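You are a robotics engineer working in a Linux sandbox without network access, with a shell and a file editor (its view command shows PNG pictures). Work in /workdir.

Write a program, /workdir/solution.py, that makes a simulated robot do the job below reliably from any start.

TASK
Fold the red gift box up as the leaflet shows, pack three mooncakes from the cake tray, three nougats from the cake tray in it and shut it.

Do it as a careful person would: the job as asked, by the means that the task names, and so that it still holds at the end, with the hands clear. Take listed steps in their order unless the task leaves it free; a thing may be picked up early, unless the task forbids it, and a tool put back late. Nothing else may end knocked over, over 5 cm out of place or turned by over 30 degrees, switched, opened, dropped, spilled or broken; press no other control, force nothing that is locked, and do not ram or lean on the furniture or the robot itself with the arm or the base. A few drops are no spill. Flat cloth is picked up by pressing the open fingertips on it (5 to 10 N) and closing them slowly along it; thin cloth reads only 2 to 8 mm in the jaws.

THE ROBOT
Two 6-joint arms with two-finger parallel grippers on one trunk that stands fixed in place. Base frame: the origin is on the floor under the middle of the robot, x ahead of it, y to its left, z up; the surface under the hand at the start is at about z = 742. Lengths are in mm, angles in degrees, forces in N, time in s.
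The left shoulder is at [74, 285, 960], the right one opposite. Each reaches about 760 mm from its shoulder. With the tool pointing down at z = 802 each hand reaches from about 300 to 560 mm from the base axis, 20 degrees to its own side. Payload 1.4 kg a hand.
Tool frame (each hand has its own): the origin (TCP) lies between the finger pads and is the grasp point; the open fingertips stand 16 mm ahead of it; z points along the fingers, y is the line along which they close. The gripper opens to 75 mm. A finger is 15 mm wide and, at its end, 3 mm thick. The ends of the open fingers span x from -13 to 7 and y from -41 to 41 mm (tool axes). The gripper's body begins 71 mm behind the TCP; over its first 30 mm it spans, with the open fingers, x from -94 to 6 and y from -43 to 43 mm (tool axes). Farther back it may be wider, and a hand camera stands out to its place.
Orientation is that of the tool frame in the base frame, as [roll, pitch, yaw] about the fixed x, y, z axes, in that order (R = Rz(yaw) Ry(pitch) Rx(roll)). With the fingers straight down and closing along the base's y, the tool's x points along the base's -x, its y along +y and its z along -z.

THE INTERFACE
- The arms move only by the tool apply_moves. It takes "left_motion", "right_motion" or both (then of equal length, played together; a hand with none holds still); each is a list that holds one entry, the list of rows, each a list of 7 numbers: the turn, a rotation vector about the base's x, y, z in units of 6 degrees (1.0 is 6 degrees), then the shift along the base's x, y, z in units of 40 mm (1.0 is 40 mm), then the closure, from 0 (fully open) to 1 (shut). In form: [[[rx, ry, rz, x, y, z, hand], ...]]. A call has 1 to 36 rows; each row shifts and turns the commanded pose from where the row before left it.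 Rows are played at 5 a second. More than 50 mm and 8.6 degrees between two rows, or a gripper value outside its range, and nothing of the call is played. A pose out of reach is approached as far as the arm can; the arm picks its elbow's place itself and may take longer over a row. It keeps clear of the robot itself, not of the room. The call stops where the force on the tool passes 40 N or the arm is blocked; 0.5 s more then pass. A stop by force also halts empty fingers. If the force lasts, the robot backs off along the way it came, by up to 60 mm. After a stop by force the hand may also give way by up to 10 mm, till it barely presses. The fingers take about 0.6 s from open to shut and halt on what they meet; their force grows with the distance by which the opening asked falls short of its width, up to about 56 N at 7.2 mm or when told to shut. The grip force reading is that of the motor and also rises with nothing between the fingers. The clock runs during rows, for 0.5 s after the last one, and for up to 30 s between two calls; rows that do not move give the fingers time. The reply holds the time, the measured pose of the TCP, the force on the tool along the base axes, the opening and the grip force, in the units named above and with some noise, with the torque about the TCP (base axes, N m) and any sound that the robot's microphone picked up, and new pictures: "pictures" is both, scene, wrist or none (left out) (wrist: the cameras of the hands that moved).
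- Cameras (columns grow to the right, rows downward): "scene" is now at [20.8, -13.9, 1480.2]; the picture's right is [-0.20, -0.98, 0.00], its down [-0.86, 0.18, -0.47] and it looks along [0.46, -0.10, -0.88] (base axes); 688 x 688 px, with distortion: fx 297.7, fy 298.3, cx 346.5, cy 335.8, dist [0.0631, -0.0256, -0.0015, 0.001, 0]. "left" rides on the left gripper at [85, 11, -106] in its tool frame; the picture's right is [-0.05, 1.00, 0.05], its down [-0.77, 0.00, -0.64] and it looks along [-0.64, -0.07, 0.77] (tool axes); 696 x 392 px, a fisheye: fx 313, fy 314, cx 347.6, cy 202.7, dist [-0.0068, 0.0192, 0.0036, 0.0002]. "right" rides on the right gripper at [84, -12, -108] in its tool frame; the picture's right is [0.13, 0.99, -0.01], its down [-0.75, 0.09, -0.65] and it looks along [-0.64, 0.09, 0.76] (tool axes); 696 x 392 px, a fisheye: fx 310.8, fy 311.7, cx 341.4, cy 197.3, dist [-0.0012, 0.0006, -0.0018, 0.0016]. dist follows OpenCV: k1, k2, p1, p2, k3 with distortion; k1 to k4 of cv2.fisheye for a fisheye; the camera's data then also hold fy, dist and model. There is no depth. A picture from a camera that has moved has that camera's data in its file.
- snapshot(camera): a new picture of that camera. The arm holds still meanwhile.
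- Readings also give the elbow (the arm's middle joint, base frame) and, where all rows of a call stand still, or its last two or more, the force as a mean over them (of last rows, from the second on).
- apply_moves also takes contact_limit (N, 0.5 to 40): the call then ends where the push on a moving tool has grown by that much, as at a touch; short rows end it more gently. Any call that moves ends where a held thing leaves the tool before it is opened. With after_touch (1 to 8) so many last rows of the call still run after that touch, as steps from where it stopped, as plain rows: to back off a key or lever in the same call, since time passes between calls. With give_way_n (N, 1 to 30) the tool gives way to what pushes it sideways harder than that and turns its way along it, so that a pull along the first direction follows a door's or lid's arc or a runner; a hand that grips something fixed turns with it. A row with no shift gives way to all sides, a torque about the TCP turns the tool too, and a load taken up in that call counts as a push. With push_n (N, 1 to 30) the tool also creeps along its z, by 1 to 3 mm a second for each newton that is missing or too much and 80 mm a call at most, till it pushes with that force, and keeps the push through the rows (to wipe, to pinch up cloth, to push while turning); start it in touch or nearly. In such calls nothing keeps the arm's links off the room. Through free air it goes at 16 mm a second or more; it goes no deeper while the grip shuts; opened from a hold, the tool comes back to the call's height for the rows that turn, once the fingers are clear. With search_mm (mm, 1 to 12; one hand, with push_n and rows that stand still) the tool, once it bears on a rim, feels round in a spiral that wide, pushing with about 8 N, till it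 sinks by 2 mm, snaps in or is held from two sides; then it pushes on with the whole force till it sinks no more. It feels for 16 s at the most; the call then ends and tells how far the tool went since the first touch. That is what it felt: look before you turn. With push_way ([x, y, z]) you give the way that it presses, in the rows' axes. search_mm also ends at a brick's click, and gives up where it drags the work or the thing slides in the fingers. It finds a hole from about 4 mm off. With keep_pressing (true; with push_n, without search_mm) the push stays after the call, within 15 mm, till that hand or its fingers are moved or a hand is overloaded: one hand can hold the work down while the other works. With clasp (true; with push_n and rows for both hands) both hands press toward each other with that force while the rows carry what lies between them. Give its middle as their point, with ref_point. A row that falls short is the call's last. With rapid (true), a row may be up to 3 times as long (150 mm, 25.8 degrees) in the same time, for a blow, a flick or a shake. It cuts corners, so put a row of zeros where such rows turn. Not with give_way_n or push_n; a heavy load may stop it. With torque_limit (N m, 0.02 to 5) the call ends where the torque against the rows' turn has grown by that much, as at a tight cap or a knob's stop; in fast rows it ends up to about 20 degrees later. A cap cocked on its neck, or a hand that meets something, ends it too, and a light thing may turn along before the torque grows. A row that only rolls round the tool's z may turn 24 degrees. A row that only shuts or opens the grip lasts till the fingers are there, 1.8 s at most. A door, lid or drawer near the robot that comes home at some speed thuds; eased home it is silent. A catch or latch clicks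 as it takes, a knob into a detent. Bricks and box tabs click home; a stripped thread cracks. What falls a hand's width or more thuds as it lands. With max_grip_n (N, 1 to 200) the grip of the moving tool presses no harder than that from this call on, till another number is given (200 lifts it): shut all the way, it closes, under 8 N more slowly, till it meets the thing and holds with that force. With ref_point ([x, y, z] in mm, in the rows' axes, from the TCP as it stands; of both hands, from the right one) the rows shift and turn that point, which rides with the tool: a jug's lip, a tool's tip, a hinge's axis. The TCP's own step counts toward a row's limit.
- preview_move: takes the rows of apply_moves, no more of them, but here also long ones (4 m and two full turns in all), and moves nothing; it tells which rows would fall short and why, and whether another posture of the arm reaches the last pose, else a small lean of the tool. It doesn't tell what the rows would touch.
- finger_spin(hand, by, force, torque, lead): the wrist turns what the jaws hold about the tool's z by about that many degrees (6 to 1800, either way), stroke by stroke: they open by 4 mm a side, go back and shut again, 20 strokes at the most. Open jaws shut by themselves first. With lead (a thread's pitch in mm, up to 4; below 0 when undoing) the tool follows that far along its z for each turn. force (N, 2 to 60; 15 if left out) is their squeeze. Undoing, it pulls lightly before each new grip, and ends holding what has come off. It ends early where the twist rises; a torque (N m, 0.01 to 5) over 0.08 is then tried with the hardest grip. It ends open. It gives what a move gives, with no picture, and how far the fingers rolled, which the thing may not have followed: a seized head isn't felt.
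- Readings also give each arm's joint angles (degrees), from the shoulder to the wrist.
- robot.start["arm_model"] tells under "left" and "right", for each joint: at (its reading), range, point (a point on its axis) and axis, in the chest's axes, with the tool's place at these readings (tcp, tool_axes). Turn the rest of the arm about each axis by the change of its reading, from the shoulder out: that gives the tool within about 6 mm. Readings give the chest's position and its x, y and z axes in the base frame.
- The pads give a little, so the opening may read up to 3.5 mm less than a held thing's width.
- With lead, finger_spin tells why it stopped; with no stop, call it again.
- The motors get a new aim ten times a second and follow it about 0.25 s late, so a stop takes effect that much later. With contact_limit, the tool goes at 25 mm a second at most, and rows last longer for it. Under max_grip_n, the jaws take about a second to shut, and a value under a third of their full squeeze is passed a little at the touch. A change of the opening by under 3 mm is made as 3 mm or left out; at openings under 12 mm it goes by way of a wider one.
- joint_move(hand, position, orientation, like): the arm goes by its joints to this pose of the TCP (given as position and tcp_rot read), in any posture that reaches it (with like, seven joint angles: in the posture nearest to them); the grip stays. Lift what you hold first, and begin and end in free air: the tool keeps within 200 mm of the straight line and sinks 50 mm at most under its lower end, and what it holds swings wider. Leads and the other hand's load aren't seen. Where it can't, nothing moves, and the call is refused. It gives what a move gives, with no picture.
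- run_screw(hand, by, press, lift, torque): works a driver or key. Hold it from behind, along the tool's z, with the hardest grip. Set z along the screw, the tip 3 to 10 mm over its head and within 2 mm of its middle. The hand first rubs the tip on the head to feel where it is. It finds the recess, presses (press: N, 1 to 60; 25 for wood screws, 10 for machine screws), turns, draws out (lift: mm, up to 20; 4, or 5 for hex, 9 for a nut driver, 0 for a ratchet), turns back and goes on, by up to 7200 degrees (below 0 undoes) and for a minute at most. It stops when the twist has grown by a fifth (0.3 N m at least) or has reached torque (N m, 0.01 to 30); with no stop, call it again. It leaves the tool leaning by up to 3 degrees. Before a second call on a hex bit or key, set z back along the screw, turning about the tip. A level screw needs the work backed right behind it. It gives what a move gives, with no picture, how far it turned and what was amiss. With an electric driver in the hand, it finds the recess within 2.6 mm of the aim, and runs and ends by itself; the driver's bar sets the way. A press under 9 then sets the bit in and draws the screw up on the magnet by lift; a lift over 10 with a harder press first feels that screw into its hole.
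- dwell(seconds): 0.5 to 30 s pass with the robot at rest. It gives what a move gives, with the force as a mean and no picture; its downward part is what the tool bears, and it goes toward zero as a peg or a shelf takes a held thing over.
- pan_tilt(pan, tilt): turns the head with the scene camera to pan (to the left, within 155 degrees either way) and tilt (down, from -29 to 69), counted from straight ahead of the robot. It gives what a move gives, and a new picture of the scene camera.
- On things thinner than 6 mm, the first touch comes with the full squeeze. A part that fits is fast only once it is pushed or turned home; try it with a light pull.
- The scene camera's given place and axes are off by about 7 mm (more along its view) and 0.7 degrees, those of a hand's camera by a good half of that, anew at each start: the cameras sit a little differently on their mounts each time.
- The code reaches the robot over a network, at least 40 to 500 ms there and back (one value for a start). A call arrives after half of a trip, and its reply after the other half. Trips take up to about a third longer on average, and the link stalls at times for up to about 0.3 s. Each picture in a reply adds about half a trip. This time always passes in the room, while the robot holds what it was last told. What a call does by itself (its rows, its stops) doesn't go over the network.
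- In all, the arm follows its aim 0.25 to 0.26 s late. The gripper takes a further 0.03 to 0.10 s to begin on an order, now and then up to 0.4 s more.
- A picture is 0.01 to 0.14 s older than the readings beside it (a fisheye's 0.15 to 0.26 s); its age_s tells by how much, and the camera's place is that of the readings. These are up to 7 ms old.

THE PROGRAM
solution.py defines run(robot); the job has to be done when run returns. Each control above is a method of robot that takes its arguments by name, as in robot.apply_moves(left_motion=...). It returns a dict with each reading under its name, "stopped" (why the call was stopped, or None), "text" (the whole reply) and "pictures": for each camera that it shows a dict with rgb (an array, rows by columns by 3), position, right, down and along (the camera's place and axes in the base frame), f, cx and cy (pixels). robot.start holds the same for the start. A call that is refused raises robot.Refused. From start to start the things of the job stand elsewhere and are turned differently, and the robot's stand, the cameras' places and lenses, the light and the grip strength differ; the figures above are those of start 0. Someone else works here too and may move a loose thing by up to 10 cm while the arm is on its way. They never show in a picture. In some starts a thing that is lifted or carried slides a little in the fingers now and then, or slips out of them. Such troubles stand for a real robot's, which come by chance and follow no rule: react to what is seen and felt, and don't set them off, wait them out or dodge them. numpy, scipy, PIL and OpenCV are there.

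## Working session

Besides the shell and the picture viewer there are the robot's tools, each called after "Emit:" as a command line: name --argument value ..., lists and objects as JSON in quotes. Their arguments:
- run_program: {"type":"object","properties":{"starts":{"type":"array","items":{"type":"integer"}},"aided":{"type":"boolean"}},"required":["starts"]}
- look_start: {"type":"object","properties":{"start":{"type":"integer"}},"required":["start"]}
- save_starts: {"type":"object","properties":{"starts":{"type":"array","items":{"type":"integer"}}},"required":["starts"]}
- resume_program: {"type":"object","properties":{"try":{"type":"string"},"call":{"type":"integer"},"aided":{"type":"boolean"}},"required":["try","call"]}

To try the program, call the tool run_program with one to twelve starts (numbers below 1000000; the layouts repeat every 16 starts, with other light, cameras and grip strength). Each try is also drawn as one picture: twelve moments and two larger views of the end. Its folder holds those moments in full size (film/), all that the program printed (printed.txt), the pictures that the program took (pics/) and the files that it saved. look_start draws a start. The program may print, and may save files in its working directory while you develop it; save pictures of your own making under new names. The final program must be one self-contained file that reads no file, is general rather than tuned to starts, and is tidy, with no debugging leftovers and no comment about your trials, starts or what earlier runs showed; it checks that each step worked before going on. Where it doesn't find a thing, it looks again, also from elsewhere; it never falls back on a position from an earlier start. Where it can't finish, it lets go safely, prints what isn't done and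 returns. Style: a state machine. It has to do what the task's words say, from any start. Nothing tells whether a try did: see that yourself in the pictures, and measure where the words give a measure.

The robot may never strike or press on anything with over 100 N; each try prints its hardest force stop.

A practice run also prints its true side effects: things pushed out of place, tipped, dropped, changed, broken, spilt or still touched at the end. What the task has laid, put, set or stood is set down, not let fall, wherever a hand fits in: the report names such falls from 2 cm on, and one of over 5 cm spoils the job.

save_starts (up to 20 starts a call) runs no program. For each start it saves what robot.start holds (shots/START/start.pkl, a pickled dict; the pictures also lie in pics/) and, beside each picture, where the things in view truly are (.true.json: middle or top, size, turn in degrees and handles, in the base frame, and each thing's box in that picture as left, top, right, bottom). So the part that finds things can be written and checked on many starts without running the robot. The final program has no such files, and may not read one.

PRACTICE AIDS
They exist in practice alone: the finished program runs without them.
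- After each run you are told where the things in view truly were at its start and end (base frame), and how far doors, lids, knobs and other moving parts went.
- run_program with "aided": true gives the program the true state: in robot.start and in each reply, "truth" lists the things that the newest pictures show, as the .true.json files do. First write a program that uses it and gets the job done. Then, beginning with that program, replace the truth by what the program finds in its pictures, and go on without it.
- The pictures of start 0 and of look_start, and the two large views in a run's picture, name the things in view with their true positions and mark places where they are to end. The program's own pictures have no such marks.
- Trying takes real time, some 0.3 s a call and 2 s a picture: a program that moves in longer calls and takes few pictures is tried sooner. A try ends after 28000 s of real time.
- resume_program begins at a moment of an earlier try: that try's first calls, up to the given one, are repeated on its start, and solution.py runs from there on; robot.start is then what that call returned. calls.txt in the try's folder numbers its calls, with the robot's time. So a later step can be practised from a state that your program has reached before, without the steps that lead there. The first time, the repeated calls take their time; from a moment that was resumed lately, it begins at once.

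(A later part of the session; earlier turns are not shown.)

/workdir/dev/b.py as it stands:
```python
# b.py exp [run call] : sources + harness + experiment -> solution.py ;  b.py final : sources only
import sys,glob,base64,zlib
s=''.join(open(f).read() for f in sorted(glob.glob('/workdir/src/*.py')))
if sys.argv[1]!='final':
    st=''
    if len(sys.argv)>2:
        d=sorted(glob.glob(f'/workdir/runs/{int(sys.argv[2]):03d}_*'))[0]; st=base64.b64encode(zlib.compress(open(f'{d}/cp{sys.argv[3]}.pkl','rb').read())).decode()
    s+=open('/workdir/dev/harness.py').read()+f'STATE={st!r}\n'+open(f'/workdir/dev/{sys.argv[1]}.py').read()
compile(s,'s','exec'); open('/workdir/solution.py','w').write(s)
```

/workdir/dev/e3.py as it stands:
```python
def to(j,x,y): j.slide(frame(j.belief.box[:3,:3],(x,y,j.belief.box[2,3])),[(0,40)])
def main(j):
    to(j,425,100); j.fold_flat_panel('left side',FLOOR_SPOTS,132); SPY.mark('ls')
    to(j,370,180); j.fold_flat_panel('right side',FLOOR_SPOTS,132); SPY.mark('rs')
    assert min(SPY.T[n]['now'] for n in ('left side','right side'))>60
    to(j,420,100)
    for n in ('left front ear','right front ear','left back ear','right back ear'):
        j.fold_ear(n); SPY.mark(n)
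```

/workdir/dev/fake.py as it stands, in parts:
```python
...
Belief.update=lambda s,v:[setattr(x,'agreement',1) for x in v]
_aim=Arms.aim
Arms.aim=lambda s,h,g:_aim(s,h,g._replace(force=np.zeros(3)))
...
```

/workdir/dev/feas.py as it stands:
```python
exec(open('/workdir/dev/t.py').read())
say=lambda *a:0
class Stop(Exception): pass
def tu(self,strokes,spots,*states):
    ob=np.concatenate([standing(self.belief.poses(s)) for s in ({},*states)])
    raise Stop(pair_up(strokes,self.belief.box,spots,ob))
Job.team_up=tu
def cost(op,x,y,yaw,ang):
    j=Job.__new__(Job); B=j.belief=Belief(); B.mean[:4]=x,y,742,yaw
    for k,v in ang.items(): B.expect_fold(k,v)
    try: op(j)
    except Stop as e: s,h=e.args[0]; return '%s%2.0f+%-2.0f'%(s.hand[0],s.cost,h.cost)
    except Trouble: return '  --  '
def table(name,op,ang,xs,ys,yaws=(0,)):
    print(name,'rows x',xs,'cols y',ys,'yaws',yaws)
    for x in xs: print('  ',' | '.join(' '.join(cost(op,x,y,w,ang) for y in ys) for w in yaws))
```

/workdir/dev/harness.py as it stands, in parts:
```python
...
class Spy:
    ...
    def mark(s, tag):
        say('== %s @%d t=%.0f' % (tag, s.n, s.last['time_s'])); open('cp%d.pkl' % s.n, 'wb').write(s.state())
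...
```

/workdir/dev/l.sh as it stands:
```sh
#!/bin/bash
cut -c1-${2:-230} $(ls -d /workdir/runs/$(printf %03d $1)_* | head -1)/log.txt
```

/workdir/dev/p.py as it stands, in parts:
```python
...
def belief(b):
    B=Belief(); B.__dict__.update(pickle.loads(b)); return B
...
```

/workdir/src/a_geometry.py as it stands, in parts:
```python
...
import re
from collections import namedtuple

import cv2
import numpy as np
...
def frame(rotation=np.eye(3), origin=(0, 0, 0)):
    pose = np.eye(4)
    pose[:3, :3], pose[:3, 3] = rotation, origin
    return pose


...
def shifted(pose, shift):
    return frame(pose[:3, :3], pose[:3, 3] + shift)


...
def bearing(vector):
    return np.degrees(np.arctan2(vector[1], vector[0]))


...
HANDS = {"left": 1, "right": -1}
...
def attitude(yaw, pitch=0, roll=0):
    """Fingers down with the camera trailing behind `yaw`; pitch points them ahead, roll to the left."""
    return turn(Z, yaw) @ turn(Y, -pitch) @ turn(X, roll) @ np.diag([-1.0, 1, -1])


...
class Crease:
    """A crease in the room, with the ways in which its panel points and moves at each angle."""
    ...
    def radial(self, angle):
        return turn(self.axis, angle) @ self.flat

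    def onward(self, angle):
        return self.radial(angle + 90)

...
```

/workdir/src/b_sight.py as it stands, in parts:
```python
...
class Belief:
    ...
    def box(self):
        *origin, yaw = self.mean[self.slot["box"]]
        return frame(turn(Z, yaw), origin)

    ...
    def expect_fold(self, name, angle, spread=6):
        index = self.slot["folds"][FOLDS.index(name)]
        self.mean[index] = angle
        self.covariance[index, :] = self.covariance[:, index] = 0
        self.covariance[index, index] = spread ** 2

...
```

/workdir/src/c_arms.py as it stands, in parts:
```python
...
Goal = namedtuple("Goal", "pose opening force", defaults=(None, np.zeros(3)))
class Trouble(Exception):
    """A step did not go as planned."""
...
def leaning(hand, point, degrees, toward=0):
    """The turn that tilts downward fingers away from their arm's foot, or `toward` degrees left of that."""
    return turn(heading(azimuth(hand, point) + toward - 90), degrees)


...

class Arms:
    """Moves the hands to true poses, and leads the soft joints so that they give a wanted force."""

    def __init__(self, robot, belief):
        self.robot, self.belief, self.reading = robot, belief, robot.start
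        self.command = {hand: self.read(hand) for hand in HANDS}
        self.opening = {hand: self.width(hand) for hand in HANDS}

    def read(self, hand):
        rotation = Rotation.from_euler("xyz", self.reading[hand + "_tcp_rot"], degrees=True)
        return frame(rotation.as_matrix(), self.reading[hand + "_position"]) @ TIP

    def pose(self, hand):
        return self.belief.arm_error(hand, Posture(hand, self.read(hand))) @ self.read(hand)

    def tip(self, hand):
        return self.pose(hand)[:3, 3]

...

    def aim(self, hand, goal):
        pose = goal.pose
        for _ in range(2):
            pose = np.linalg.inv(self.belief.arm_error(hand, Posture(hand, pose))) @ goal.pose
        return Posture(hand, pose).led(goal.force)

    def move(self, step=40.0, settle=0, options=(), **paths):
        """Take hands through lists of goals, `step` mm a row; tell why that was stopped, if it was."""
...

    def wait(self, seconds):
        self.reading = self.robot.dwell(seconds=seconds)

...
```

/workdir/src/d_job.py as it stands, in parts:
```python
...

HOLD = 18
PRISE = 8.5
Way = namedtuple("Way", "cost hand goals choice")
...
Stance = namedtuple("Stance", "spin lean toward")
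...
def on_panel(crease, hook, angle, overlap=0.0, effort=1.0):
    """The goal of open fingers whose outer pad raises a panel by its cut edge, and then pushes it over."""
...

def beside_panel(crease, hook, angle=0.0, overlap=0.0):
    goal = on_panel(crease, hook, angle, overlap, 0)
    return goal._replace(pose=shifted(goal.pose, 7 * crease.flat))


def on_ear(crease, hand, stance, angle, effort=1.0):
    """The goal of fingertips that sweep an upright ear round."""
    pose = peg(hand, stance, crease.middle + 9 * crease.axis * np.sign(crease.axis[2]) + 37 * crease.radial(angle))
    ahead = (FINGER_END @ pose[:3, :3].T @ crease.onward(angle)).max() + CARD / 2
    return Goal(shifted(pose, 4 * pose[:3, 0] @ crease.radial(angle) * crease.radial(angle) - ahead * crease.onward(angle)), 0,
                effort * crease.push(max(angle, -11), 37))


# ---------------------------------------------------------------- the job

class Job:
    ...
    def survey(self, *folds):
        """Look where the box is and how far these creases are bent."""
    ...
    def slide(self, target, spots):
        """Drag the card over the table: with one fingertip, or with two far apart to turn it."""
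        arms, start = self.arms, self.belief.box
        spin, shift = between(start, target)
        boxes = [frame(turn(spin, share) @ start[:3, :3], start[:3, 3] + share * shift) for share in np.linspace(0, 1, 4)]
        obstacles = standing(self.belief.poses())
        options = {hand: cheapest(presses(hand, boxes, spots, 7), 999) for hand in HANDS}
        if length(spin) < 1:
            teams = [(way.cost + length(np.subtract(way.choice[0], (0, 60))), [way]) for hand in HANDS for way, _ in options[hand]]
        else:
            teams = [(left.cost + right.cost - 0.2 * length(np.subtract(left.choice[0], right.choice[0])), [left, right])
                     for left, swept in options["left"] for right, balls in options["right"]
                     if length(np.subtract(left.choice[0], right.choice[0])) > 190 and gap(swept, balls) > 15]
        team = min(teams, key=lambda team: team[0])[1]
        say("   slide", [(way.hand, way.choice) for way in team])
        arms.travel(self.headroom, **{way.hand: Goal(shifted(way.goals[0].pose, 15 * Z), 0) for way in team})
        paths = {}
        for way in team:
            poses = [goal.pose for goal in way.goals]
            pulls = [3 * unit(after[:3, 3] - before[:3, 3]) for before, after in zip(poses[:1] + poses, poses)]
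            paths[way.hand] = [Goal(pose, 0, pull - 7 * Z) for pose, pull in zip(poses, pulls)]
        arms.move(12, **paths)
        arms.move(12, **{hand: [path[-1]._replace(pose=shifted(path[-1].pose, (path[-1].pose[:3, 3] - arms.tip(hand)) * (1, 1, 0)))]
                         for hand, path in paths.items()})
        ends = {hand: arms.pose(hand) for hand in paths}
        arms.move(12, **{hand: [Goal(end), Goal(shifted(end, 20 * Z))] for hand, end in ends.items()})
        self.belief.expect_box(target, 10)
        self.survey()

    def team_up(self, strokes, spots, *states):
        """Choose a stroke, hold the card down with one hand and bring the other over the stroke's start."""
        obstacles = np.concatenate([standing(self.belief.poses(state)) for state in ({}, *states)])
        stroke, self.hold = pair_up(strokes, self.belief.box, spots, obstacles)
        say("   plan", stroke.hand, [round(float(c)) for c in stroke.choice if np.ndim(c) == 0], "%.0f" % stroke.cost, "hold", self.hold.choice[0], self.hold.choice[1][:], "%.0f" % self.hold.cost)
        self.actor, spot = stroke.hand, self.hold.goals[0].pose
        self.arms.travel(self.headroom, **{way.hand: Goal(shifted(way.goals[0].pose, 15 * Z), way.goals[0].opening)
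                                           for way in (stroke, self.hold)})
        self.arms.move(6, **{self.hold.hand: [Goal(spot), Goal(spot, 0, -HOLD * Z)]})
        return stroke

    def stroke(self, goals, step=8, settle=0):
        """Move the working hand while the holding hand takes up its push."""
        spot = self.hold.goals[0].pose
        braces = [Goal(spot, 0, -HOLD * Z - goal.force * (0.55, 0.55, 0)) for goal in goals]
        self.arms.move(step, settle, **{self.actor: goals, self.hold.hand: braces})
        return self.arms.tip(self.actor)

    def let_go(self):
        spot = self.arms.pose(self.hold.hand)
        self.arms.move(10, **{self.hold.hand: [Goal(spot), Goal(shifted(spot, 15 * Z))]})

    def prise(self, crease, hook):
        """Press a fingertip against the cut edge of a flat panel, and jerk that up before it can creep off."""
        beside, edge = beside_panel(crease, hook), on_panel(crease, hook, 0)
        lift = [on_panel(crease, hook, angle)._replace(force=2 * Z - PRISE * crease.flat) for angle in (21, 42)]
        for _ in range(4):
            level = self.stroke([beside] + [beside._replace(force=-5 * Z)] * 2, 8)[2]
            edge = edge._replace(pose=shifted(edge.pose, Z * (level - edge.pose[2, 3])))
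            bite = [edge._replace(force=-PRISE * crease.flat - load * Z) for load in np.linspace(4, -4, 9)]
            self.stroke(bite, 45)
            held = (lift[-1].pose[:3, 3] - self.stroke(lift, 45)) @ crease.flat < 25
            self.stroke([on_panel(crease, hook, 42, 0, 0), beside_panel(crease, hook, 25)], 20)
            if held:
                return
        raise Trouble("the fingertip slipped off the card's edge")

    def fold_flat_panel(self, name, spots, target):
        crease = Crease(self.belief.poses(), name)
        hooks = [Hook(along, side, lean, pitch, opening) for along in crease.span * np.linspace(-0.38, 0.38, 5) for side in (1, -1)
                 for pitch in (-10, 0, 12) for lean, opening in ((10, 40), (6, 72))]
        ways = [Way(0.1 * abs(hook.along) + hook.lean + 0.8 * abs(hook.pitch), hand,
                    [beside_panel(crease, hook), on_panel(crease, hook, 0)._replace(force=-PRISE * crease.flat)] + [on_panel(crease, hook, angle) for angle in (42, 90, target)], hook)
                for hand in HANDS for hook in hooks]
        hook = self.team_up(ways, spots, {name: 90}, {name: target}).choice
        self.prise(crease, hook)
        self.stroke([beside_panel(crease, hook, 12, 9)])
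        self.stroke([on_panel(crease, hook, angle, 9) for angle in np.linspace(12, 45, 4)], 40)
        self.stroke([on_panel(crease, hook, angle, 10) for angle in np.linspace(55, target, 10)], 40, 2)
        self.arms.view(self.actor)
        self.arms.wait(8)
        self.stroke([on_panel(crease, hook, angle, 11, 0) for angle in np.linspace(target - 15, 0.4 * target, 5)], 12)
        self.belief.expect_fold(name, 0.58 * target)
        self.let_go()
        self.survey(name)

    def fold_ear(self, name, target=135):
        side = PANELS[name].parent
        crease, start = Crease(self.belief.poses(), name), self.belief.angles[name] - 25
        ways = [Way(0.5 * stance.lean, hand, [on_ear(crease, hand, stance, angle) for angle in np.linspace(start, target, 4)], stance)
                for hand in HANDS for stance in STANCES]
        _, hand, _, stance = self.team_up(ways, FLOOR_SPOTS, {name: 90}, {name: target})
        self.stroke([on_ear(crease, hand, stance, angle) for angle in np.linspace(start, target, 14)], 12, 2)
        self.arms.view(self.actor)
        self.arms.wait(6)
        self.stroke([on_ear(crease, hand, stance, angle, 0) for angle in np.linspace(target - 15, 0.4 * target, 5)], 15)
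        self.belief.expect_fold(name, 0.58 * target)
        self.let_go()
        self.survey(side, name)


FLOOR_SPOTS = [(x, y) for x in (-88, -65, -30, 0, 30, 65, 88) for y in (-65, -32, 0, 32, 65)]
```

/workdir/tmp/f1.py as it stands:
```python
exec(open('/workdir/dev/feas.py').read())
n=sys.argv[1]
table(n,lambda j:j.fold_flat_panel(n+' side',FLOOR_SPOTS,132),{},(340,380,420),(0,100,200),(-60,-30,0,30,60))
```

```bash
cd /workdir && python - <<'EOF'
s=open('src/d_job.py').read()
a=s.index('    def prise'); b=s.index('    def fold_flat_panel')
s=s[:a]+'''    def touch(self, goal):
        """Lower the working hand from a goal until it bears on something; tell how far down that is."""
        for depth in np.arange(0, 8, 1.5):
            level = self.stroke([goal._replace(pose=shifted(goal.pose, -depth * Z), force=-2 * Z)], 6)[2]
            if self.arms.force(self.actor)[2] > 5:
                return goal.pose[2, 3] - level
        raise Trouble("the fingertip did not find the table")

    def prise(self, crease, hook):
        """Press a pad against the cut edge of a flat panel, and lift that by friction until it stays ajar."""
        depth = self.touch(beside_panel(crease, hook))
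        goals = [prising(crease, hook, angle) for angle in np.r_[-1:7, 8:16:2, 16:41:4]]
        goals = [goal._replace(pose=shifted(goal.pose, -depth * Z)) for goal in goals]
        for part in (goals[:4], goals[4:8], goals[8:12], goals[12:15], goals[15:]):
            if (part[-1].pose[:3, 3] - self.stroke(part, 45)) @ crease.flat > 30:
                raise Trouble("the fingertip slipped off the card's edge")
        self.stroke([on_panel(crease, hook, 36, 0, 0), beside_panel(crease, hook, 25)], 20)

'''+s[b:]
s=s.replace('''def beside_panel''','''def prising(crease, hook, angle):
    push = np.interp(angle, (2, 12), (7, PRISE))
    return on_panel(crease, hook, angle)._replace(force=np.interp(angle, (0, 12), (-1, 2)) * Z - push * crease.flat)


def beside_panel''').replace('7 * crease.flat))','5 * crease.flat))')
s=s.replace('[beside_panel(crease, hook), on_panel(crease, hook, 0)._replace(force=-PRISE * crease.flat)] + [on_panel(crease, hook, angle) for angle in (42, 90, target)]','[beside_panel(crease, hook), prising(crease, hook, 40)] + [on_panel(crease, hook, angle) for angle in (90, target)]')
s=s.replace('PRISE = 8.5','PRISE = 12').replace('HOLD = 18','HOLD = 20').replace('(-88, -65, -30, 0, 30, 65, 88)','(-75, -50, -25, 0, 25, 50, 75)')
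open('src/d_job.py','w').write(s)
EOF
(python tmp/f1.py left > tmp/o1 & python tmp/f1.py right > tmp/o2; wait; cat tmp/o1 tmp/o2)
```

```text
left rows x (340, 380, 420) cols y (0, 100, 200) yaws (-60, -30, 0, 30, 60)
   l 9+6  l 9+7  l 9+8  | l17+6  l17+8  l26+10 |   --     --     --   | r17+6  r28+6  r22+6  | r 9+6  r 9+6  r14+6 
   l 6+6  l 6+7  l 6+8  | l14+6  l 9+9  l17+9  | r16+6  r16+6  l18+13 | r14+6  r22+6  r38+6  | r 6+6  r 6+6    --  
   l 6+6  l 6+8  l 9+8  | l14+9  l12+9  l20+8  | r16+8  r16+8  l14+17 | r14+9  r20+6  r32+6  | r 6+6  r 6+6    --  
right rows x (340, 380, 420) cols y (0, 100, 200) yaws (-60, -30, 0, 30, 60)
   r 6+6  r 6+6  r19+7  | r 9+8  r16+10 r22+8  | l28+4  l19+4  l14+8  | l 9+8  l 6+10 l 6+11 | l 6+6  l 6+11 l 6+6 
   r 6+6  r 9+6  r22+7  | r16+6  r19+8  l28+8  |   --   l24+4  l24+8  | l16+6  l12+8  l13+8  | l 6+6  l 6+8  l 6+6 
   r 8+6  r12+6  r37+7  | r19+6  r25+6    --   |   --     --     --   | l19+6  l17+6  l19+8  | l 8+6  l 6+6  l 6+9 
```

```bash
cd /workdir && python - <<'EOF'
s=open('src/c_arms.py').read()
s=s.replace('''    def aim(self''','''    def force(self, hand):
        return np.array(self.reading[hand + "_contact_force"])

    def aim(self''')
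open('src/c_arms.py','w').write(s)
s=open('dev/fake.py').read()
s=s.replace("_aim=Arms.aim","Arms.force=lambda s,h:np.array([0,0,9.])\n_aim=Arms.aim")
open('dev/fake.py','w').write(s)
EOF
sed -i 's/to(j,370,180)/to(j,360,150)/' dev/e3.py; python dev/b.py e3 22 27 && python dev/fake.py | grep -v scan
```

```text
cpu 9.23260235786438
   slide [('left', ((0, 40), Stance(spin=0, lean=0, toward=0)))]
   plan left [32, 1, 6, -10, 72] 22 hold (75, 0) (-45, 24, 0) 14
== ls @55 t=0
   slide [('left', ((0, 40), Stance(spin=0, lean=0, toward=0)))]
   plan left [0, -1, 6, -10, 72] 20 hold (-50, 0) (45, 24, 0) 14
== rs @83 t=0
AssertionError
run:971 main:983
== end @83 t=0
```

Emit:
resume_program --try "022_start0" --call 27 --aided true

```text
start 0: the program ran to its end; ended at 197 s after 58 calls; force stops 1, the hardest at 40 N; side effects: the hand isn't clear of gift; picture: runs/049_start0/film.png
truly, at the start (base frame, mm): red gift box middle [425.0, 126.0, 744.0], turned -20.0 degrees; mooncake middle [471.0, -344.0, 756.0], turned 10.0 degrees; red gift box inside top [425.0, 128.0, 745.0], turned -20.0 degrees; mooncake middle [358.0, -272.0, 756.0], turned 133.0 degrees; mooncake middle [450.0, -170.0, 756.0], turned 145.0 degrees; nougat middle [388.0, -363.0, 756.0], turned 123.0 degrees; nougat middle [361.0, -186.0, 756.0], turned -17.0 degrees; nougat middle [459.0, -262.0, 756.0], turned 31.0 degrees; red gift box left front ear middle [265.0, 66.0, 744.0], turned to -0.0 degrees (shut 90.0, open 0.0); cake tray middle [414.0, -260.0, 749.0], turned -167.0 degrees; red gift box wall top middle [375.0, -8.0, 744.0], turned to -0.0 degrees (shut 90.0, open 0.0); red gift box inner wall middle [364.0, -35.0, 744.0], turned to -0.0 degrees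 (shut 90.0, open 0.0); red gift box front wall middle [385.0, 20.0, 744.0], turned to -0.0 degrees (shut 90.0, open 0.0); red gift box left side middle [305.0, 171.0, 744.0], turned to 0.0 degrees (shut 90.0, open 0.0); red gift box right front ear middle [505.0, -24.0, 744.0], turned to 0.0 degrees (shut 90.0, open 0.0); red gift box left back ear middle [344.0, 276.0, 744.0], turned to 0.0 degrees (shut 90.0, open 0.0)
truly, at the end (base frame, mm): red gift box middle [350.0, 154.0, 744.0], turned -8.0 degrees; mooncake middle [471.0, -344.0, 756.0], turned 10.0 degrees; red gift box inside top [350.0, 156.0, 745.0], turned -8.0 degrees; mooncake middle [358.0, -272.0, 756.0], turned 133.0 degrees; mooncake middle [450.0, -170.0, 756.0], turned 145.0 degrees; nougat middle [388.0, -363.0, 756.0], turned 123.0 degrees; nougat middle [361.0, -186.0, 756.0], turned -17.0 degrees; nougat middle [459.0, -262.0, 756.0], turned 31.0 degrees; red gift box back wall middle [365.0, 267.0, 744.0], turned to 0.0 degrees (shut 90.0, open 0.0); red gift box right side middle [455.0, 140.0, 770.0], turned to 79.0 degrees (shut 90.0, open 0.0); red gift box left side middle [244.0, 168.0, 770.0], turned to 78.7 degrees (shut 90.0, open 0.0); red gift box right back ear middle [470.0, 252.0, 770.0], turned to 0.0 degrees (shut 90.0, open 0.0); red gift box left back ear middle [259.0, 280.0, 770.0], turned to -0.2 degrees (shut 90.0, open 0.0); red gift box front wall middle [335.0, 42.0, 744.0], turned to 0.1 degrees (shut 90.0, open 0.0); red gift box right front ear middle [441.0, 29.0, 770.0], turned to -0.1 degrees (shut 90.0, open 0.0); red gift box wall top middle [331.0, 12.0, 744.0], turned to 0.0 degrees (shut 90.0, open 0.0)
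truly, parts that move: red gift box left front ear turns from 90 (shut) to 0 (open) degrees: -0 at the start, -0.3 to -0 on the way, -0.2 at the end; red gift box wall top turns from 90 (shut) to 0 (open) degrees: -0 at the start, -0 to -0 on the way, 0 at the end; red gift box inner wall turns from 90 (shut) to 0 (open) degrees: -0 at the start, -0 to -0 on the way, -0 at the end; red gift box front wall turns from 90 (shut) to 0 (open) degrees: -0 at the start, -0 to 0.2 on the way, 0.1 at the end; red gift box left side turns from 90 (shut) to 0 (open) degrees: 0 at the start, 0 to 134.2 on the way, 78.7 at the end; red gift box right front ear turns from 90 (shut) to 0 (open) degrees: 0 at the start, -0.1 to 0.1 on the way, -0.1 at the end; red gift box left back ear turns from 90 (shut) to 0 (open) degrees: 0 at the start, -0.2 to 0 on the way, -0.2 at the end; red gift box left lid wing turns from 90 (shut) to 0 (open) degrees: 0 at the start, 0 to 0 on the way, 0 at the end
```

```bash
cd /workdir && dev/l.sh 49 | grep -v 'w75$\|~~' | tail -n +6
```

```text
   fit s1.00 l0.99 r1.00 [419.8 104.6 742.6  -6.5] 
   plan left [32, 1, 6, -10, 72] 22 hold (75, 0) (-45, 24, 0) 13
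#36 l[-122.7 31.9 19.3] F(-2 1 2) w72 r[72.7 -1.2 18.7] F(0 -1 1) w0
#37 r[70.1 -10.1 -6.7] F(2 5 20) w0
#38 l[-125.8 33.3 3.5] F(-1 5 20) w72 r[70.1 -10.1 -6.8] F(2 4 20) w0
#39 l[-116.4 33.9 5.2] F(-6 2 1) w73 r[63.8 -10.0 -7.3] F(5 4 18) w0 rgb=(418, 113, 744, -6, 0)
#40 l[-110.8 33.7 8.7] F(-8 2 -1) w73 r[63.0 -13.0 -7.6] F(8 3 21) w0 rgb=(422, 110, 744, -7, 0) ls=2
#41 l[-104.2 32.9 16.2] F(-14 4 -4) w73 r[61.3 -15.2 -8.0] F(9 1 21) w0 rgb=(426, 108, 744, -7, 0) ls=9
#42 l[-101.9 33.0 25.9] F(-16 4 -2) w73 r[61.3 -15.2 -8.0] F(10 1 21) w0 ls=20
#43 l[-94.4 32.9 39.9] F(-12 4 1) w73 r[61.5 -15.3 -8.0] F(9 1 21) w0 ls=38
#44 l[-120.6 31.7 26.2] F(1 1 2) w72 r[66.4 -16.5 -7.2] F(-2 -2 23) w0 ls=16
#45 l[-122.6 32.6 5.9] F(-2 -0 3) w72 r[66.4 -16.6 -7.2] F(-2 -1 23) w0
#46 l[-93.8 31.6 32.6] F(1 -3 -5) w72 r[65.3 -16.4 -7.4] F(0 -1 22) w0 ls=45
#47 l[-52.6 31.1 32.6] F(-4 -1 4) w24 r[65.2 -16.0 -7.3] F(5 1 22) w0 ls=134
#50 l[-101.0 32.2 33.4] F(2 1 -2) w65 r[66.6 -17.3 -7.2] F(2 2 23) w0 ls=79
#51 r[64.9 -17.0 6.2] F(1 1 -2) w0 rgb=(425, 107, 744, -7, 0)
   scan left side 84.0
   fit s0.99 l0.99 r1.00 [423.6  97.3 742.8  -8.2] ls=79
== ls @55 t=125
   slide [('left', ((0, 40), Stance(spin=0, lean=0, toward=0)))]
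#56 l[2.6 40.6 14.7] F(-6 2 2) w0
#57 l[-60.3 79.3 0.8] F(5 -3 13) w0 rgb=(371, 150, 744, -8, 0)
#58 l[-71.4 84.7 1.2] F(5 -4 11) w0 rgb=(360, 156, 744, -9, 0)
#59 l[-73.1 84.8 20.5] F(-2 0 -1) w0 rgb=(358, 157, 744, -9, 0)
   fit s1.00 l0.96 r0.90 [357.2 147.6 742.8  -9.4] 
   plan left [0, -1, 6, -10, 72] 21 hold (-50, 0) (45, 24, 0) 15
#64 l[123.2 -0.7 15.2] F(-2 -0 1) w72 r[-50.5 -0.1 16.5] F(-0 0 0) w0
#65 r[-54.9 -9.4 -3.9] F(0 2 19) w0 rgb=(358, 156, 744, -9, 0)
#66 l[123.4 -0.3 3.1] F(-0 -1 6) w72 r[-54.8 -9.3 -3.9] F(-0 2 20) w0
#67 l[113.7 -1.1 4.1] F(6 0 1) w73 r[-51.8 -10.4 -3.4] F(-4 5 20) w0
#68 l[112.9 -1.0 8.4] F(9 -2 -1) w73 r[-51.1 -10.7 -3.3] F(-6 3 21) w0 rgb=(358, 156, 744, -8, 0) rs=4
#69 l[103.2 -0.9 17.0] F(16 -2 -2) w73 r[-52.6 -14.0 -3.0] F(-9 4 21) w0 rgb=(350, 155, 744, -8, 0) rs=12
#70 l[100.2 -0.5 25.9] F(15 -2 -1) w73 r[-52.6 -14.0 -2.9] F(-9 3 21) w0 rs=23
#71 l[87.5 -0.3 42.3] F(15 -1 4) w73 r[-52.6 -14.0 -3.0] F(-9 4 20) w0 rs=46
#72 l[116.9 -0.5 23.3] F(-5 1 1) w72 r[-57.2 -12.9 -4.2] F(-2 2 23) w0 rs=19
#73 l[121.1 -0.8 4.2] F(-0 0 1) w72 r[-57.2 -12.9 -4.2] F(-2 1 24) w0
#74 l[91.6 -0.1 28.0] F(6 -2 -3) w72 r[-55.7 -13.4 -3.7] F(-2 5 22) w0 rs=47
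#75 l[53.4 -0.3 30.4] F(6 -1 1) w24 r[-56.2 -13.2 -3.7] F(-2 3 21) w0 rs=134
#78 l[101.8 -1.2 32.7] F(-4 2 2) w66 r[-57.4 -12.8 -4.0] F(-1 2 20) w0 rs=79
#79 r[-57.3 -13.7 9.8] F(3 6 -2) w0 rgb=(350, 154, 744, -8, 0)
   scan right side 92.0
   fit s1.00 l0.98 r0.95 [349.2 145.1 742.9  -8.2] rs=80
== rs @83 t=191
   slide [('left', ((0, 40), Stance(spin=0, lean=0, toward=0)))]
#84 l[-1.0 40.9 15.1] F(-2 1 1) w0
#85 l[4.6 38.9 2.2] F(0 -1 0) w0 !stops so far: 1, the hardest at 40 N !stopped in row 4 (left hand): the force on the tool passed its limit at 40 N (the readings are from after the stop); the commanded pose is now the measured on
<run_path>.Trouble: stopped in row 4 (left hand): the force on the tool passed its limit at 40 N (the readings are from after the stop); the commanded pose is now the measured one
run:971 main:984 to:979 slide:833 move:609
== end @85 t=197
```

```bash
cd /workdir && python - <<'EOF'
s=open('src/c_arms.py').read()
s=s.replace('''class Arms:''','''def raised(goal, height):
    return goal._replace(pose=shifted(goal.pose, height * Z))


class Arms:''')
s=s.replace('''    def wait(self''','''    def touch(self, **goals):
        """Lower hands through their goals until they bear on something; tell how far above the goals that is."""
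        self.move(8, **{hand: [Goal(shifted(goal.pose, 3 * Z))] for hand, goal in goals.items()})
        friction, heights = {hand: np.clip(self.force(hand)[2], 0, 6) for hand in goals}, {}
        for height in np.arange(1, -10, -1.5):
            self.move(**{hand: [Goal(shifted(goals[hand].pose, height * Z), None, -2 * Z)] for hand in goals.keys() - heights})
            for hand in goals.keys() - heights:
                if self.force(hand)[2] > friction[hand] + 4:
                    heights[hand] = self.tip(hand)[2] - goals[hand].pose[2, 3]
            if len(heights) == len(goals):
                return heights
        raise Trouble("the fingertips found nothing to bear on")

    def wait(self''')
open('src/c_arms.py','w').write(s)
s=open('src/d_job.py').read()
a=s.index('    def touch'); b=s.index('    def prise')
s=s[:a]+s[b:]
s=s.replace('''        depth = self.touch(beside_panel(crease, hook))
        goals = [prising(crease, hook, angle) for angle in np.r_[-1:7, 8:16:2, 16:41:4]]
        goals = [goal._replace(pose=shifted(goal.pose, -depth * Z)) for goal in goals]
        for part in (goals[:4], goals[4:8], goals[8:12], goals[12:15], goals[15:]):
''','''        height = self.arms.touch(**{self.actor: beside_panel(crease, hook)})[self.actor]
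        goals = [raised(prising(crease, hook, angle), height) for angle in np.r_[-1:7, 8:16:2, 16:41:4]]
        for part in (goals[:8], goals[8:]):
''')
s=s.replace('''        self.actor, spot = stroke.hand, self.hold.goals[0].pose
''','''        self.actor, holder, press = stroke.hand, self.hold.hand, self.hold.goals[0]
''').replace('''        self.arms.move(6, **{self.hold.hand: [Goal(spot), Goal(spot, 0, -HOLD * Z)]})
''','''        self.hold.goals[0] = raised(press, self.arms.touch(**{holder: press})[holder])
        self.arms.move(5, **{holder: self.hold.goals})
''')
s=s.replace('''        paths = {}
        for way in team:
            poses = [goal.pose for goal in way.goals]
''','''        paths, heights = {}, arms.touch(**{way.hand: way.goals[0] for way in team})
        for way in team:
            poses = [raised(goal, heights[way.hand]).pose for goal in way.goals]
''')
open('src/d_job.py','w').write(s)
s=open('dev/fake.py').read()
s=s.replace("np.array([0,0,9.])","np.array([0,0,19.])")
open('dev/fake.py','w').write(s)
EOF
cat > dev/e3.py <<'EOF'
def to(j,x,y): j.slide(frame(j.belief.box[:3,:3],(x,y,j.belief.box[2,3])),[(0,40)])
def main(j):
    to(j,410,100)
    for n in ('left front ear','right front ear','left back ear','right back ear'):
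        j.fold_ear(n); SPY.mark(n)
EOF
python dev/b.py e3 49 83 && python dev/fake.py | grep -v scan
```

```text
cpu 12.002987623214722
   slide [('left', ((0, 40), Stance(spin=0, lean=0, toward=0)))]
   plan right [45, 0, 0] 0 hold (50, 65) (95, 0, 0) 2
== left front ear @106 t=0
   plan right [-45, 12, 0] 6 hold (-75, 32) (45, 0, 0) 1
== right front ear @119 t=0
   plan left [95, 0, 0] 0 hold (25, -65) (0, 12, 0) 4
== left back ear @132 t=0
   plan left [95, 0, 0] 0 hold (-50, 0) (45, 12, 0) 5
== right back ear @145 t=0
== end @145 t=0
```

Emit:
resume_program --try "049_start0" --call 83 --aided true

```text
start 0: the program ran to its end; ended at 351 s after 69 calls; force stops 0; side effects: none; picture: runs/050_start0/film.png
truly, at the start (base frame, mm): red gift box middle [425.0, 126.0, 744.0], turned -20.0 degrees; mooncake middle [471.0, -344.0, 756.0], turned 10.0 degrees; red gift box inside top [425.0, 128.0, 745.0], turned -20.0 degrees; mooncake middle [358.0, -272.0, 756.0], turned 133.0 degrees; mooncake middle [450.0, -170.0, 756.0], turned 145.0 degrees; nougat middle [388.0, -363.0, 756.0], turned 123.0 degrees; nougat middle [361.0, -186.0, 756.0], turned -17.0 degrees; nougat middle [459.0, -262.0, 756.0], turned 31.0 degrees; red gift box left front ear middle [265.0, 66.0, 744.0], turned to -0.0 degrees (shut 90.0, open 0.0); cake tray middle [414.0, -260.0, 749.0], turned -167.0 degrees; red gift box wall top middle [375.0, -8.0, 744.0], turned to -0.0 degrees (shut 90.0, open 0.0); red gift box inner wall middle [364.0, -35.0, 744.0], turned to -0.0 degrees (shut 90.0, open 0.0); red gift box front wall middle [385.0, 20.0, 744.0], turned to -0.0 degrees (shut 90.0, open 0.0); red gift box left side middle [305.0, 171.0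, 744.0], turned to 0.0 degrees (shut 90.0, open 0.0); red gift box right front ear middle [505.0, -24.0, 744.0], turned to 0.0 degrees (shut 90.0, open 0.0); red gift box left back ear middle [344.0, 276.0, 744.0], turned to 0.0 degrees (shut 90.0, open 0.0)
truly, at the end (base frame, mm): red gift box middle [415.0, 100.0, 744.0], turned -4.0 degrees; mooncake middle [471.0, -344.0, 756.0], turned 10.0 degrees; red gift box inside top [415.0, 102.0, 745.0], turned -4.0 degrees; mooncake middle [358.0, -272.0, 756.0], turned 133.0 degrees; mooncake middle [450.0, -170.0, 756.0], turned 145.0 degrees; nougat middle [388.0, -363.0, 756.0], turned 123.0 degrees; nougat middle [361.0, -186.0, 756.0], turned -17.0 degrees; nougat middle [459.0, -262.0, 756.0], turned 31.0 degrees; red gift box left lid wing middle [311.0, 332.0, 744.0], turned to 0.1 degrees (shut 90.0, open 0.0); cake tray middle [414.0, -260.0, 749.0], turned -167.0 degrees; red gift box left front ear middle [302.0, -5.0, 770.0], turned to 1.2 degrees (shut 90.0, open 0.0); red gift box inner wall middle [404.0, -72.0, 745.0], turned to 0.9 degrees (shut 90.0, open 0.0); red gift box lid flap middle [435.0, 425.0, 744.0], turned to 0.0 degrees (shut 90.0, open 0.0); red gift box wall top middle [406.0, -42.0, 744.0], turned to 0.6 degrees (shut 90.0, open 0.0); red gift box lid middle [429.0, 321.0, 744.0], turned to 0.0 degrees (shut 90.0, open 0.0); red gift box left back ear middle [319.0, 219.0, 770.0], turned to 6.0 degrees (shut 90.0, open 0.0)
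truly, parts that move: red gift box left front ear turns from 90 (shut) to 0 (open) degrees: -0 at the start, -0.3 to 3.5 on the way, 1.2 at the end; red gift box wall top turns from 90 (shut) to 0 (open) degrees: -0 at the start, -0 to 0.7 on the way, 0.6 at the end; red gift box inner wall turns from 90 (shut) to 0 (open) degrees: -0 at the start, -0 to 0.9 on the way, 0.9 at the end; red gift box front wall turns from 90 (shut) to 0 (open) degrees: -0 at the start, -0 to 1 on the way, 0.1 at the end; red gift box left side turns from 90 (shut) to 0 (open) degrees: 0 at the start, 0 to 134.2 on the way, 79.1 at the end; red gift box right front ear turns from 90 (shut) to 0 (open) degrees: 0 at the start, -0.1 to 2.3 on the way, 1.4 at the end; red gift box left back ear turns from 90 (shut) to 0 (open) degrees: 0 at the start, -0.2 to 16.2 on the way, 6 at the end; red gift box left lid wing turns from 90 (shut) to 0 (open) degrees: 0 at the start, 0 to 0.1 on the way, 0.1 at the end
```

```bash
cd /workdir && dev/l.sh 50 | grep -v 'w75$\|~~'
```

```text
   slide [('left', ((0, 40), Stance(spin=0, lean=0, toward=0)))]
#84 l[-0.7 41.3 15.5] F(-1 0 2) w0 rs=79 ls=79
#85 l[-0.3 40.6 4.5] F(3 -1 -1) w0
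#86 l[1.5 39.8 1.9] F(-4 2 2) w0
#87 l[1.4 39.7 1.8] F(2 -0 5) w0
#88 l[71.1 1.4 1.3] F(1 1 9) w0 rgb=(409, 113, 744, -6, 0)
#89 l[71.2 2.4 1.2] F(1 -1 10) w0
#90 l[68.8 1.8 19.6] F(0 1 -2) w0
   fit s0.99 l0.98 r1.00 [407.7 102.7 743.   -7. ] ls=79 rs=80
   plan right [45, 0, 0] 0 hold (50, 65) (95, 0, 0) 2
#95 l[49.7 64.4 18.0] F(0 0 2) w0 r[-134.8 -117.2 45.2] F(-1 0 2) w0
#96 l[50.0 65.0 5.5] F(-0 0 2) w0
#97 l[49.3 66.1 1.8] F(-3 0 0) w0
#98 l[49.2 66.0 1.3] F(-0 0 5) w0
#99 l[49.3 66.5 1.1] F(1 -0 6) w0
#100 l[47.9 67.2 -1.2] F(1 -0 20) w0
#101 l[48.2 66.2 -1.6] F(-2 0 22) w0 r[-86.6 -69.8 38.9] F(-3 -4 2) w0 lfe=1 ls=116 wt=1 iw=1
#103 rgb=(410, 113, 744, -6, 0)
#104 l[48.2 66.7 -1.5] F(1 1 23) w0 r[-89.4 -116.3 36.9] F(2 6 -2) w0 rgb=(410, 112, 744, -6, 0) lfe=4 ls=110
#105 l[47.1 64.4 13.1] F(4 -1 -2) w0 rgb=(424, 114, 744, -3, 0) ls=86
#106 l[-176.4 308.4 168.1] F(2 -0 -0) w75 r[-100.4 -316.9 165.3] F(2 1 0) w75 rgb=(425, 114, 744, -3, 0) lfe=1
   scan left side 88.0
   scan left front ear 80.0
   fit s1.00 l1.00 r0.90 [423.4 104.2 743.   -3.3] ls=79(86) lfe=80(1)
== left front ear @109 t=245
   plan right [95, 12, 0] 6 hold (-75, 65) (95, 0, 0) 3
#110 l[-76.7 64.7 15.6] F(-0 -0 2) w0 r[138.0 -113.9 45.2] F(-1 -1 1) w0 ls=79
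#111 l[-74.1 65.3 4.6] F(-2 0 1) w0
#112 l[-74.9 66.5 2.4] F(-1 -1 3) w0
#113 l[-75.4 65.4 1.3] F(-3 2 8) w0
#114 l[-75.7 67.8 -0.1] F(-2 0 23) w0
#115 l[-76.4 67.1 -0.1] F(-1 1 25) w0 r[93.0 -57.7 45.6] F(3 1 3) w0 rfe=1 rs=110
#118 l[-75.5 67.3 0.1] F(-2 1 20) w0 r[98.6 -100.8 48.2] F(-1 3 6) w0 rfe=2 rs=100
#119 l[-74.5 65.7 14.0] F(3 -0 -2) w0 rgb=(425, 113, 745, -3, 1) bw=-1 rs=99 fw=1
#120 l[-172.6 316.0 168.4] F(2 1 -0) w75 r[-135.9 -314.0 165.9] F(1 1 0) w75 rgb=(423, 111, 744, -4, 0)
   scan right side 84.0
   scan right front ear 4.0
   fit s1.00 l0.98 r0.88 [421.  100.7 743.1  -4.8] lfe=80(1) rs=79(99) rfe=3
== right front ear @123 t=280
   plan left [45, 0, 0] 0 hold (25, -65) (-45, 12, 0) 4
#124 l[-139.0 108.6 43.3] F(-0 1 1) w0 r[25.6 -62.6 19.0] F(1 0 0) w0 rfe=1 rs=79
#125 r[25.7 -63.0 6.3] F(-0 -0 0) w0
#126 r[23.8 -66.0 1.3] F(5 4 1) w0
#127 r[23.6 -65.9 0.5] F(2 1 3) w0
#128 r[23.7 -66.2 0.2] F(5 4 5) w0
#129 r[20.7 -71.7 -5.5] F(0 2 22) w0
#130 l[-99.9 88.5 45.5] F(2 9 10) w0 r[22.3 -72.6 -4.5] F(-1 -0 23) w0 rgb=(422, 108, 745, -4, 1) lbe=16 ls=103 bw=-2
#132 rgb=(422, 107, 744, -3, 0)
#133 l[-96.5 104.2 42.1] F(2 -2 3) w0 r[21.5 -73.6 -4.6] F(0 1 22) w0 rgb=(422, 107, 745, -3, 0) lbe=14 ls=104
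#134 r[20.0 -73.8 7.9] F(0 1 -3) w0 rgb=(422, 107, 745, -3, 1) ls=105
#135 l[-176.1 317.2 168.8] F(2 -0 -0) w75 r[-125.1 -312.7 166.8] F(1 1 -0) w75 rgb=(434, 106, 744, -5, 0) lbe=6 lid=1
   scan left side 80.0
   scan left back ear 80.0
   fit s0.96 l0.94 r0.85 [432.   96.1 743.2  -6. ] ls=79(105) lfe=81(1) lbe=80(6)
== left back ear @138 t=314
   plan left [95, 0, 0] 8 hold (-50, 0) (45, 12, 0) 5
#139 l[135.8 108.3 47.7] F(0 1 2) w0 r[-50.1 0.3 18.4] F(0 -0 0) w0 ls=79 bw=-1
#140 r[-51.0 0.2 5.7] F(1 2 1) w0
#141 r[-52.4 -1.5 1.6] F(2 3 2) w0 bw=0
#142 r[-51.3 -2.6 0.9] F(-2 -1 6) w0
#143 r[-54.4 -6.1 -4.0] F(1 3 21) w0
#144 l[92.9 58.6 45.0] F(-3 0 1) w0 r[-56.3 -7.6 -4.0] F(0 1 21) w0 rgb=(432, 102, 744, -6, 0) rbe=-1 rs=104
#147 l[91.6 110.4 40.3] F(-7 0 1) w0 r[-54.8 -9.1 -3.8] F(-1 1 21) w0 rbe=5 rs=106 fw=0
#148 r[-54.6 -9.9 10.8] F(-4 -5 -1) w0 rgb=(419, 100, 744, -4, 0) rbe=4 rs=90
#149 l[-196.5 315.9 169.7] F(-0 -1 -0) w75 r[-130.5 -310.5 166.6] F(2 1 0) w75 rgb=(415, 100, 744, -4, 0) lid=0
   scan right side 100.0
   scan right back ear 12.0
   fit s0.96 l0.93 r0.83 [414.1  90.6 743.3  -4.1] lfe=81(1) lbe=80(6) rs=82(90) rbe=8(4)
== right back ear @152 t=350
== end @152 t=350
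```

```bash
cd /workdir && python - <<'EOF'
s=open('src/d_job.py').read()
a=s.index('def on_ear'); b=s.index('# ---------------------------------------------------------------- the job')
s=s[:a]+'''def on_ear(crease, rotation, angle, room=0):
    """The goal of shut fingers that turn an ear in; they first push on its end, which does not tip the side over."""
    radius, behind, thrust = (np.interp(angle, (0, 20, 45, 90, 135), table)
                              for table in ((65, 64, 60, 42, 42), (0, 2, 6, 7, 11), (2, 4, 2.5, 0, 0)))
    point = (crease.middle + 14 * crease.axis * np.sign(crease.axis[2])
             + (radius + room) * crease.radial(angle) - behind * crease.onward(angle))
    force = crease.push(angle, radius) - thrust * crease.radial(angle)
    return Goal(frame(rotation, point) @ frame(origin=(5, 0, 16)), 0, force * (room == 0))


'''+s[b:]
a=s.index('    def fold_ear'); b=s.index('FLOOR_SPOTS =')
s=s[:a]+'''    def fold_ear(self, name, target=138):
        crease, start = Crease(self.belief.poses(), name), self.belief.angles[name]
        ways = []
        for hand, (lean, toward), slant in product(HANDS, LEANS, (60, 85, 240, 265)):
            rotation = leaning(hand, crease.middle, lean, toward) @ attitude(bearing(crease.radial(slant)))
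            goals = [on_ear(crease, rotation, start, 9)] + [on_ear(crease, rotation, angle) for angle in (20, 70, target)]
            ways.append(Way(0.5 * lean, hand, goals, rotation))
        rotation = self.team_up(ways, FLOOR_SPOTS, {name: 90}, {name: target}).choice
        for angles in np.linspace(start, target, 15).reshape(3, -1):
            self.stroke([on_ear(crease, rotation, angle) for angle in angles], 12)
        self.arms.wait(6)
        self.stroke([raised(on_ear(crease, rotation, target - 25, 1), height) for height in (0, 45)], 15)
        self.belief.expect_fold(name, 0.58 * target)
        self.let_go()
        self.survey(name)


'''+s[b:]
import re
s=re.sub(r'STANCES = .*\nFINGER_END = .*\n','LEANS = ((0, 0), (12, 0), (24, 0), (20, -60), (20, 60))\nSTANCES = [Stance(spin, *lean) for spin in (-95, -45, 0, 45, 95) for lean in LEANS]\n',s)
open('src/d_job.py','w').write(s)
s=open('src/a_geometry.py').read()
s=s.replace('from collections import namedtuple\n','from collections import namedtuple\nfrom itertools import product\n')
open('src/a_geometry.py','w').write(s)
EOF
sed -i "s/    to(j,410,100)/    to(j,400,100); SPY.mark('m')/" dev/e3.py
python dev/b.py e3 49 83 && python dev/fake.py | grep -v scan
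```

```text
cpu 8.114897727966309
   slide [('left', ((0, 40), Stance(spin=0, lean=0, toward=0)))]
== m @93 t=0
   plan right [] 2 hold (-75, 65) (0, 20, -60) 6
== left front ear @107 t=0
   plan right [] 6 hold (75, 65) (45, 24, 0) 9
== right front ear @121 t=0
   plan left [] 6 hold (-50, -32) (-45, 20, 60) 7
== left back ear @135 t=0
   plan left [] 10 hold (75, -32) (95, 24, 0) 9
== right back ear @149 t=0
== end @149 t=0
```

Emit:
resume_program --try "049_start0" --call 83 --aided true

```text
start 0: the program ran to its end; ended at 346 s after 73 calls; force stops 0; side effects: none; picture: runs/051_start0/film.png
truly, at the start (base frame, mm): red gift box middle [425.0, 126.0, 744.0], turned -20.0 degrees; mooncake middle [471.0, -344.0, 756.0], turned 10.0 degrees; red gift box inside top [425.0, 128.0, 745.0], turned -20.0 degrees; mooncake middle [358.0, -272.0, 756.0], turned 133.0 degrees; mooncake middle [450.0, -170.0, 756.0], turned 145.0 degrees; nougat middle [388.0, -363.0, 756.0], turned 123.0 degrees; nougat middle [361.0, -186.0, 756.0], turned -17.0 degrees; nougat middle [459.0, -262.0, 756.0], turned 31.0 degrees; red gift box left front ear middle [265.0, 66.0, 744.0], turned to -0.0 degrees (shut 90.0, open 0.0); cake tray middle [414.0, -260.0, 749.0], turned -167.0 degrees; red gift box wall top middle [375.0, -8.0, 744.0], turned to -0.0 degrees (shut 90.0, open 0.0); red gift box inner wall middle [364.0, -35.0, 744.0], turned to -0.0 degrees (shut 90.0, open 0.0); red gift box front wall middle [385.0, 20.0, 744.0], turned to -0.0 degrees (shut 90.0, open 0.0); red gift box left side middle [305.0, 171.0, 744.0], turned to 0.0 degrees (shut 90.0, open 0.0); red gift box right front ear middle [505.0, -24.0, 744.0],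 turned to 0.0 degrees (shut 90.0, open 0.0); red gift box left back ear middle [344.0, 276.0, 744.0], turned to 0.0 degrees (shut 90.0, open 0.0)
truly, at the end (base frame, mm): red gift box middle [396.0, 113.0, 744.0], turned -7.0 degrees; mooncake middle [471.0, -344.0, 756.0], turned 10.0 degrees; red gift box inside top [396.0, 115.0, 745.0], turned -7.0 degrees; mooncake middle [358.0, -272.0, 756.0], turned 133.0 degrees; mooncake middle [450.0, -170.0, 756.0], turned 145.0 degrees; nougat middle [388.0, -363.0, 756.0], turned 123.0 degrees; nougat middle [361.0, -186.0, 756.0], turned -17.0 degrees; nougat middle [459.0, -262.0, 756.0], turned 31.0 degrees; red gift box left lid wing middle [306.0, 350.0, 744.0], turned to 0.0 degrees (shut 90.0, open 0.0); cake tray middle [414.0, -260.0, 749.0], turned -167.0 degrees; red gift box inner wall middle [376.0, -58.0, 744.0], turned to -0.0 degrees (shut 90.0, open 0.0); red gift box lid flap middle [434.0, 435.0, 744.0], turned to 0.0 degrees (shut 90.0, open 0.0); red gift box wall top middle [379.0, -29.0, 744.0], turned to 0.0 degrees (shut 90.0, open 0.0); red gift box lid middle [422.0, 333.0, 744.0], turned to 0.0 degrees (shut 90.0, open 0.0); red gift box left front ear middle [304.0, 35.0, 778.0], turned to 80.8 degrees (shut 90.0, open 0.0); red gift box left back ear middle [325.0, 207.0, 778.0], turned to 85.4 degrees (shut 90.0, open 0.0)
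truly, parts that move: red gift box left front ear turns from 90 (shut) to 0 (open) degrees: -0 at the start, -0.2 to 137.9 on the way, 80.8 at the end; red gift box wall top turns from 90 (shut) to 0 (open) degrees: -0 at the start, -0 to -0 on the way, 0 at the end; red gift box inner wall turns from 90 (shut) to 0 (open) degrees: -0 at the start, -0 to -0 on the way, -0 at the end; red gift box front wall turns from 90 (shut) to 0 (open) degrees: -0 at the start, -0 to 0.1 on the way, 0 at the end; red gift box left side turns from 90 (shut) to 0 (open) degrees: 0 at the start, 0 to 81 on the way, 71.9 at the end; red gift box right front ear turns from 90 (shut) to 0 (open) degrees: 0 at the start, -0.1 to 146.9 on the way, 86.3 at the end; red gift box left back ear turns from 90 (shut) to 0 (open) degrees: 0 at the start, -0.2 to 145.4 on the way, 85.4 at the end; red gift box left lid wing turns from 90 (shut) to 0 (open) degrees: 0 at the start, 0 to 0 on the way, 0 at the end
```

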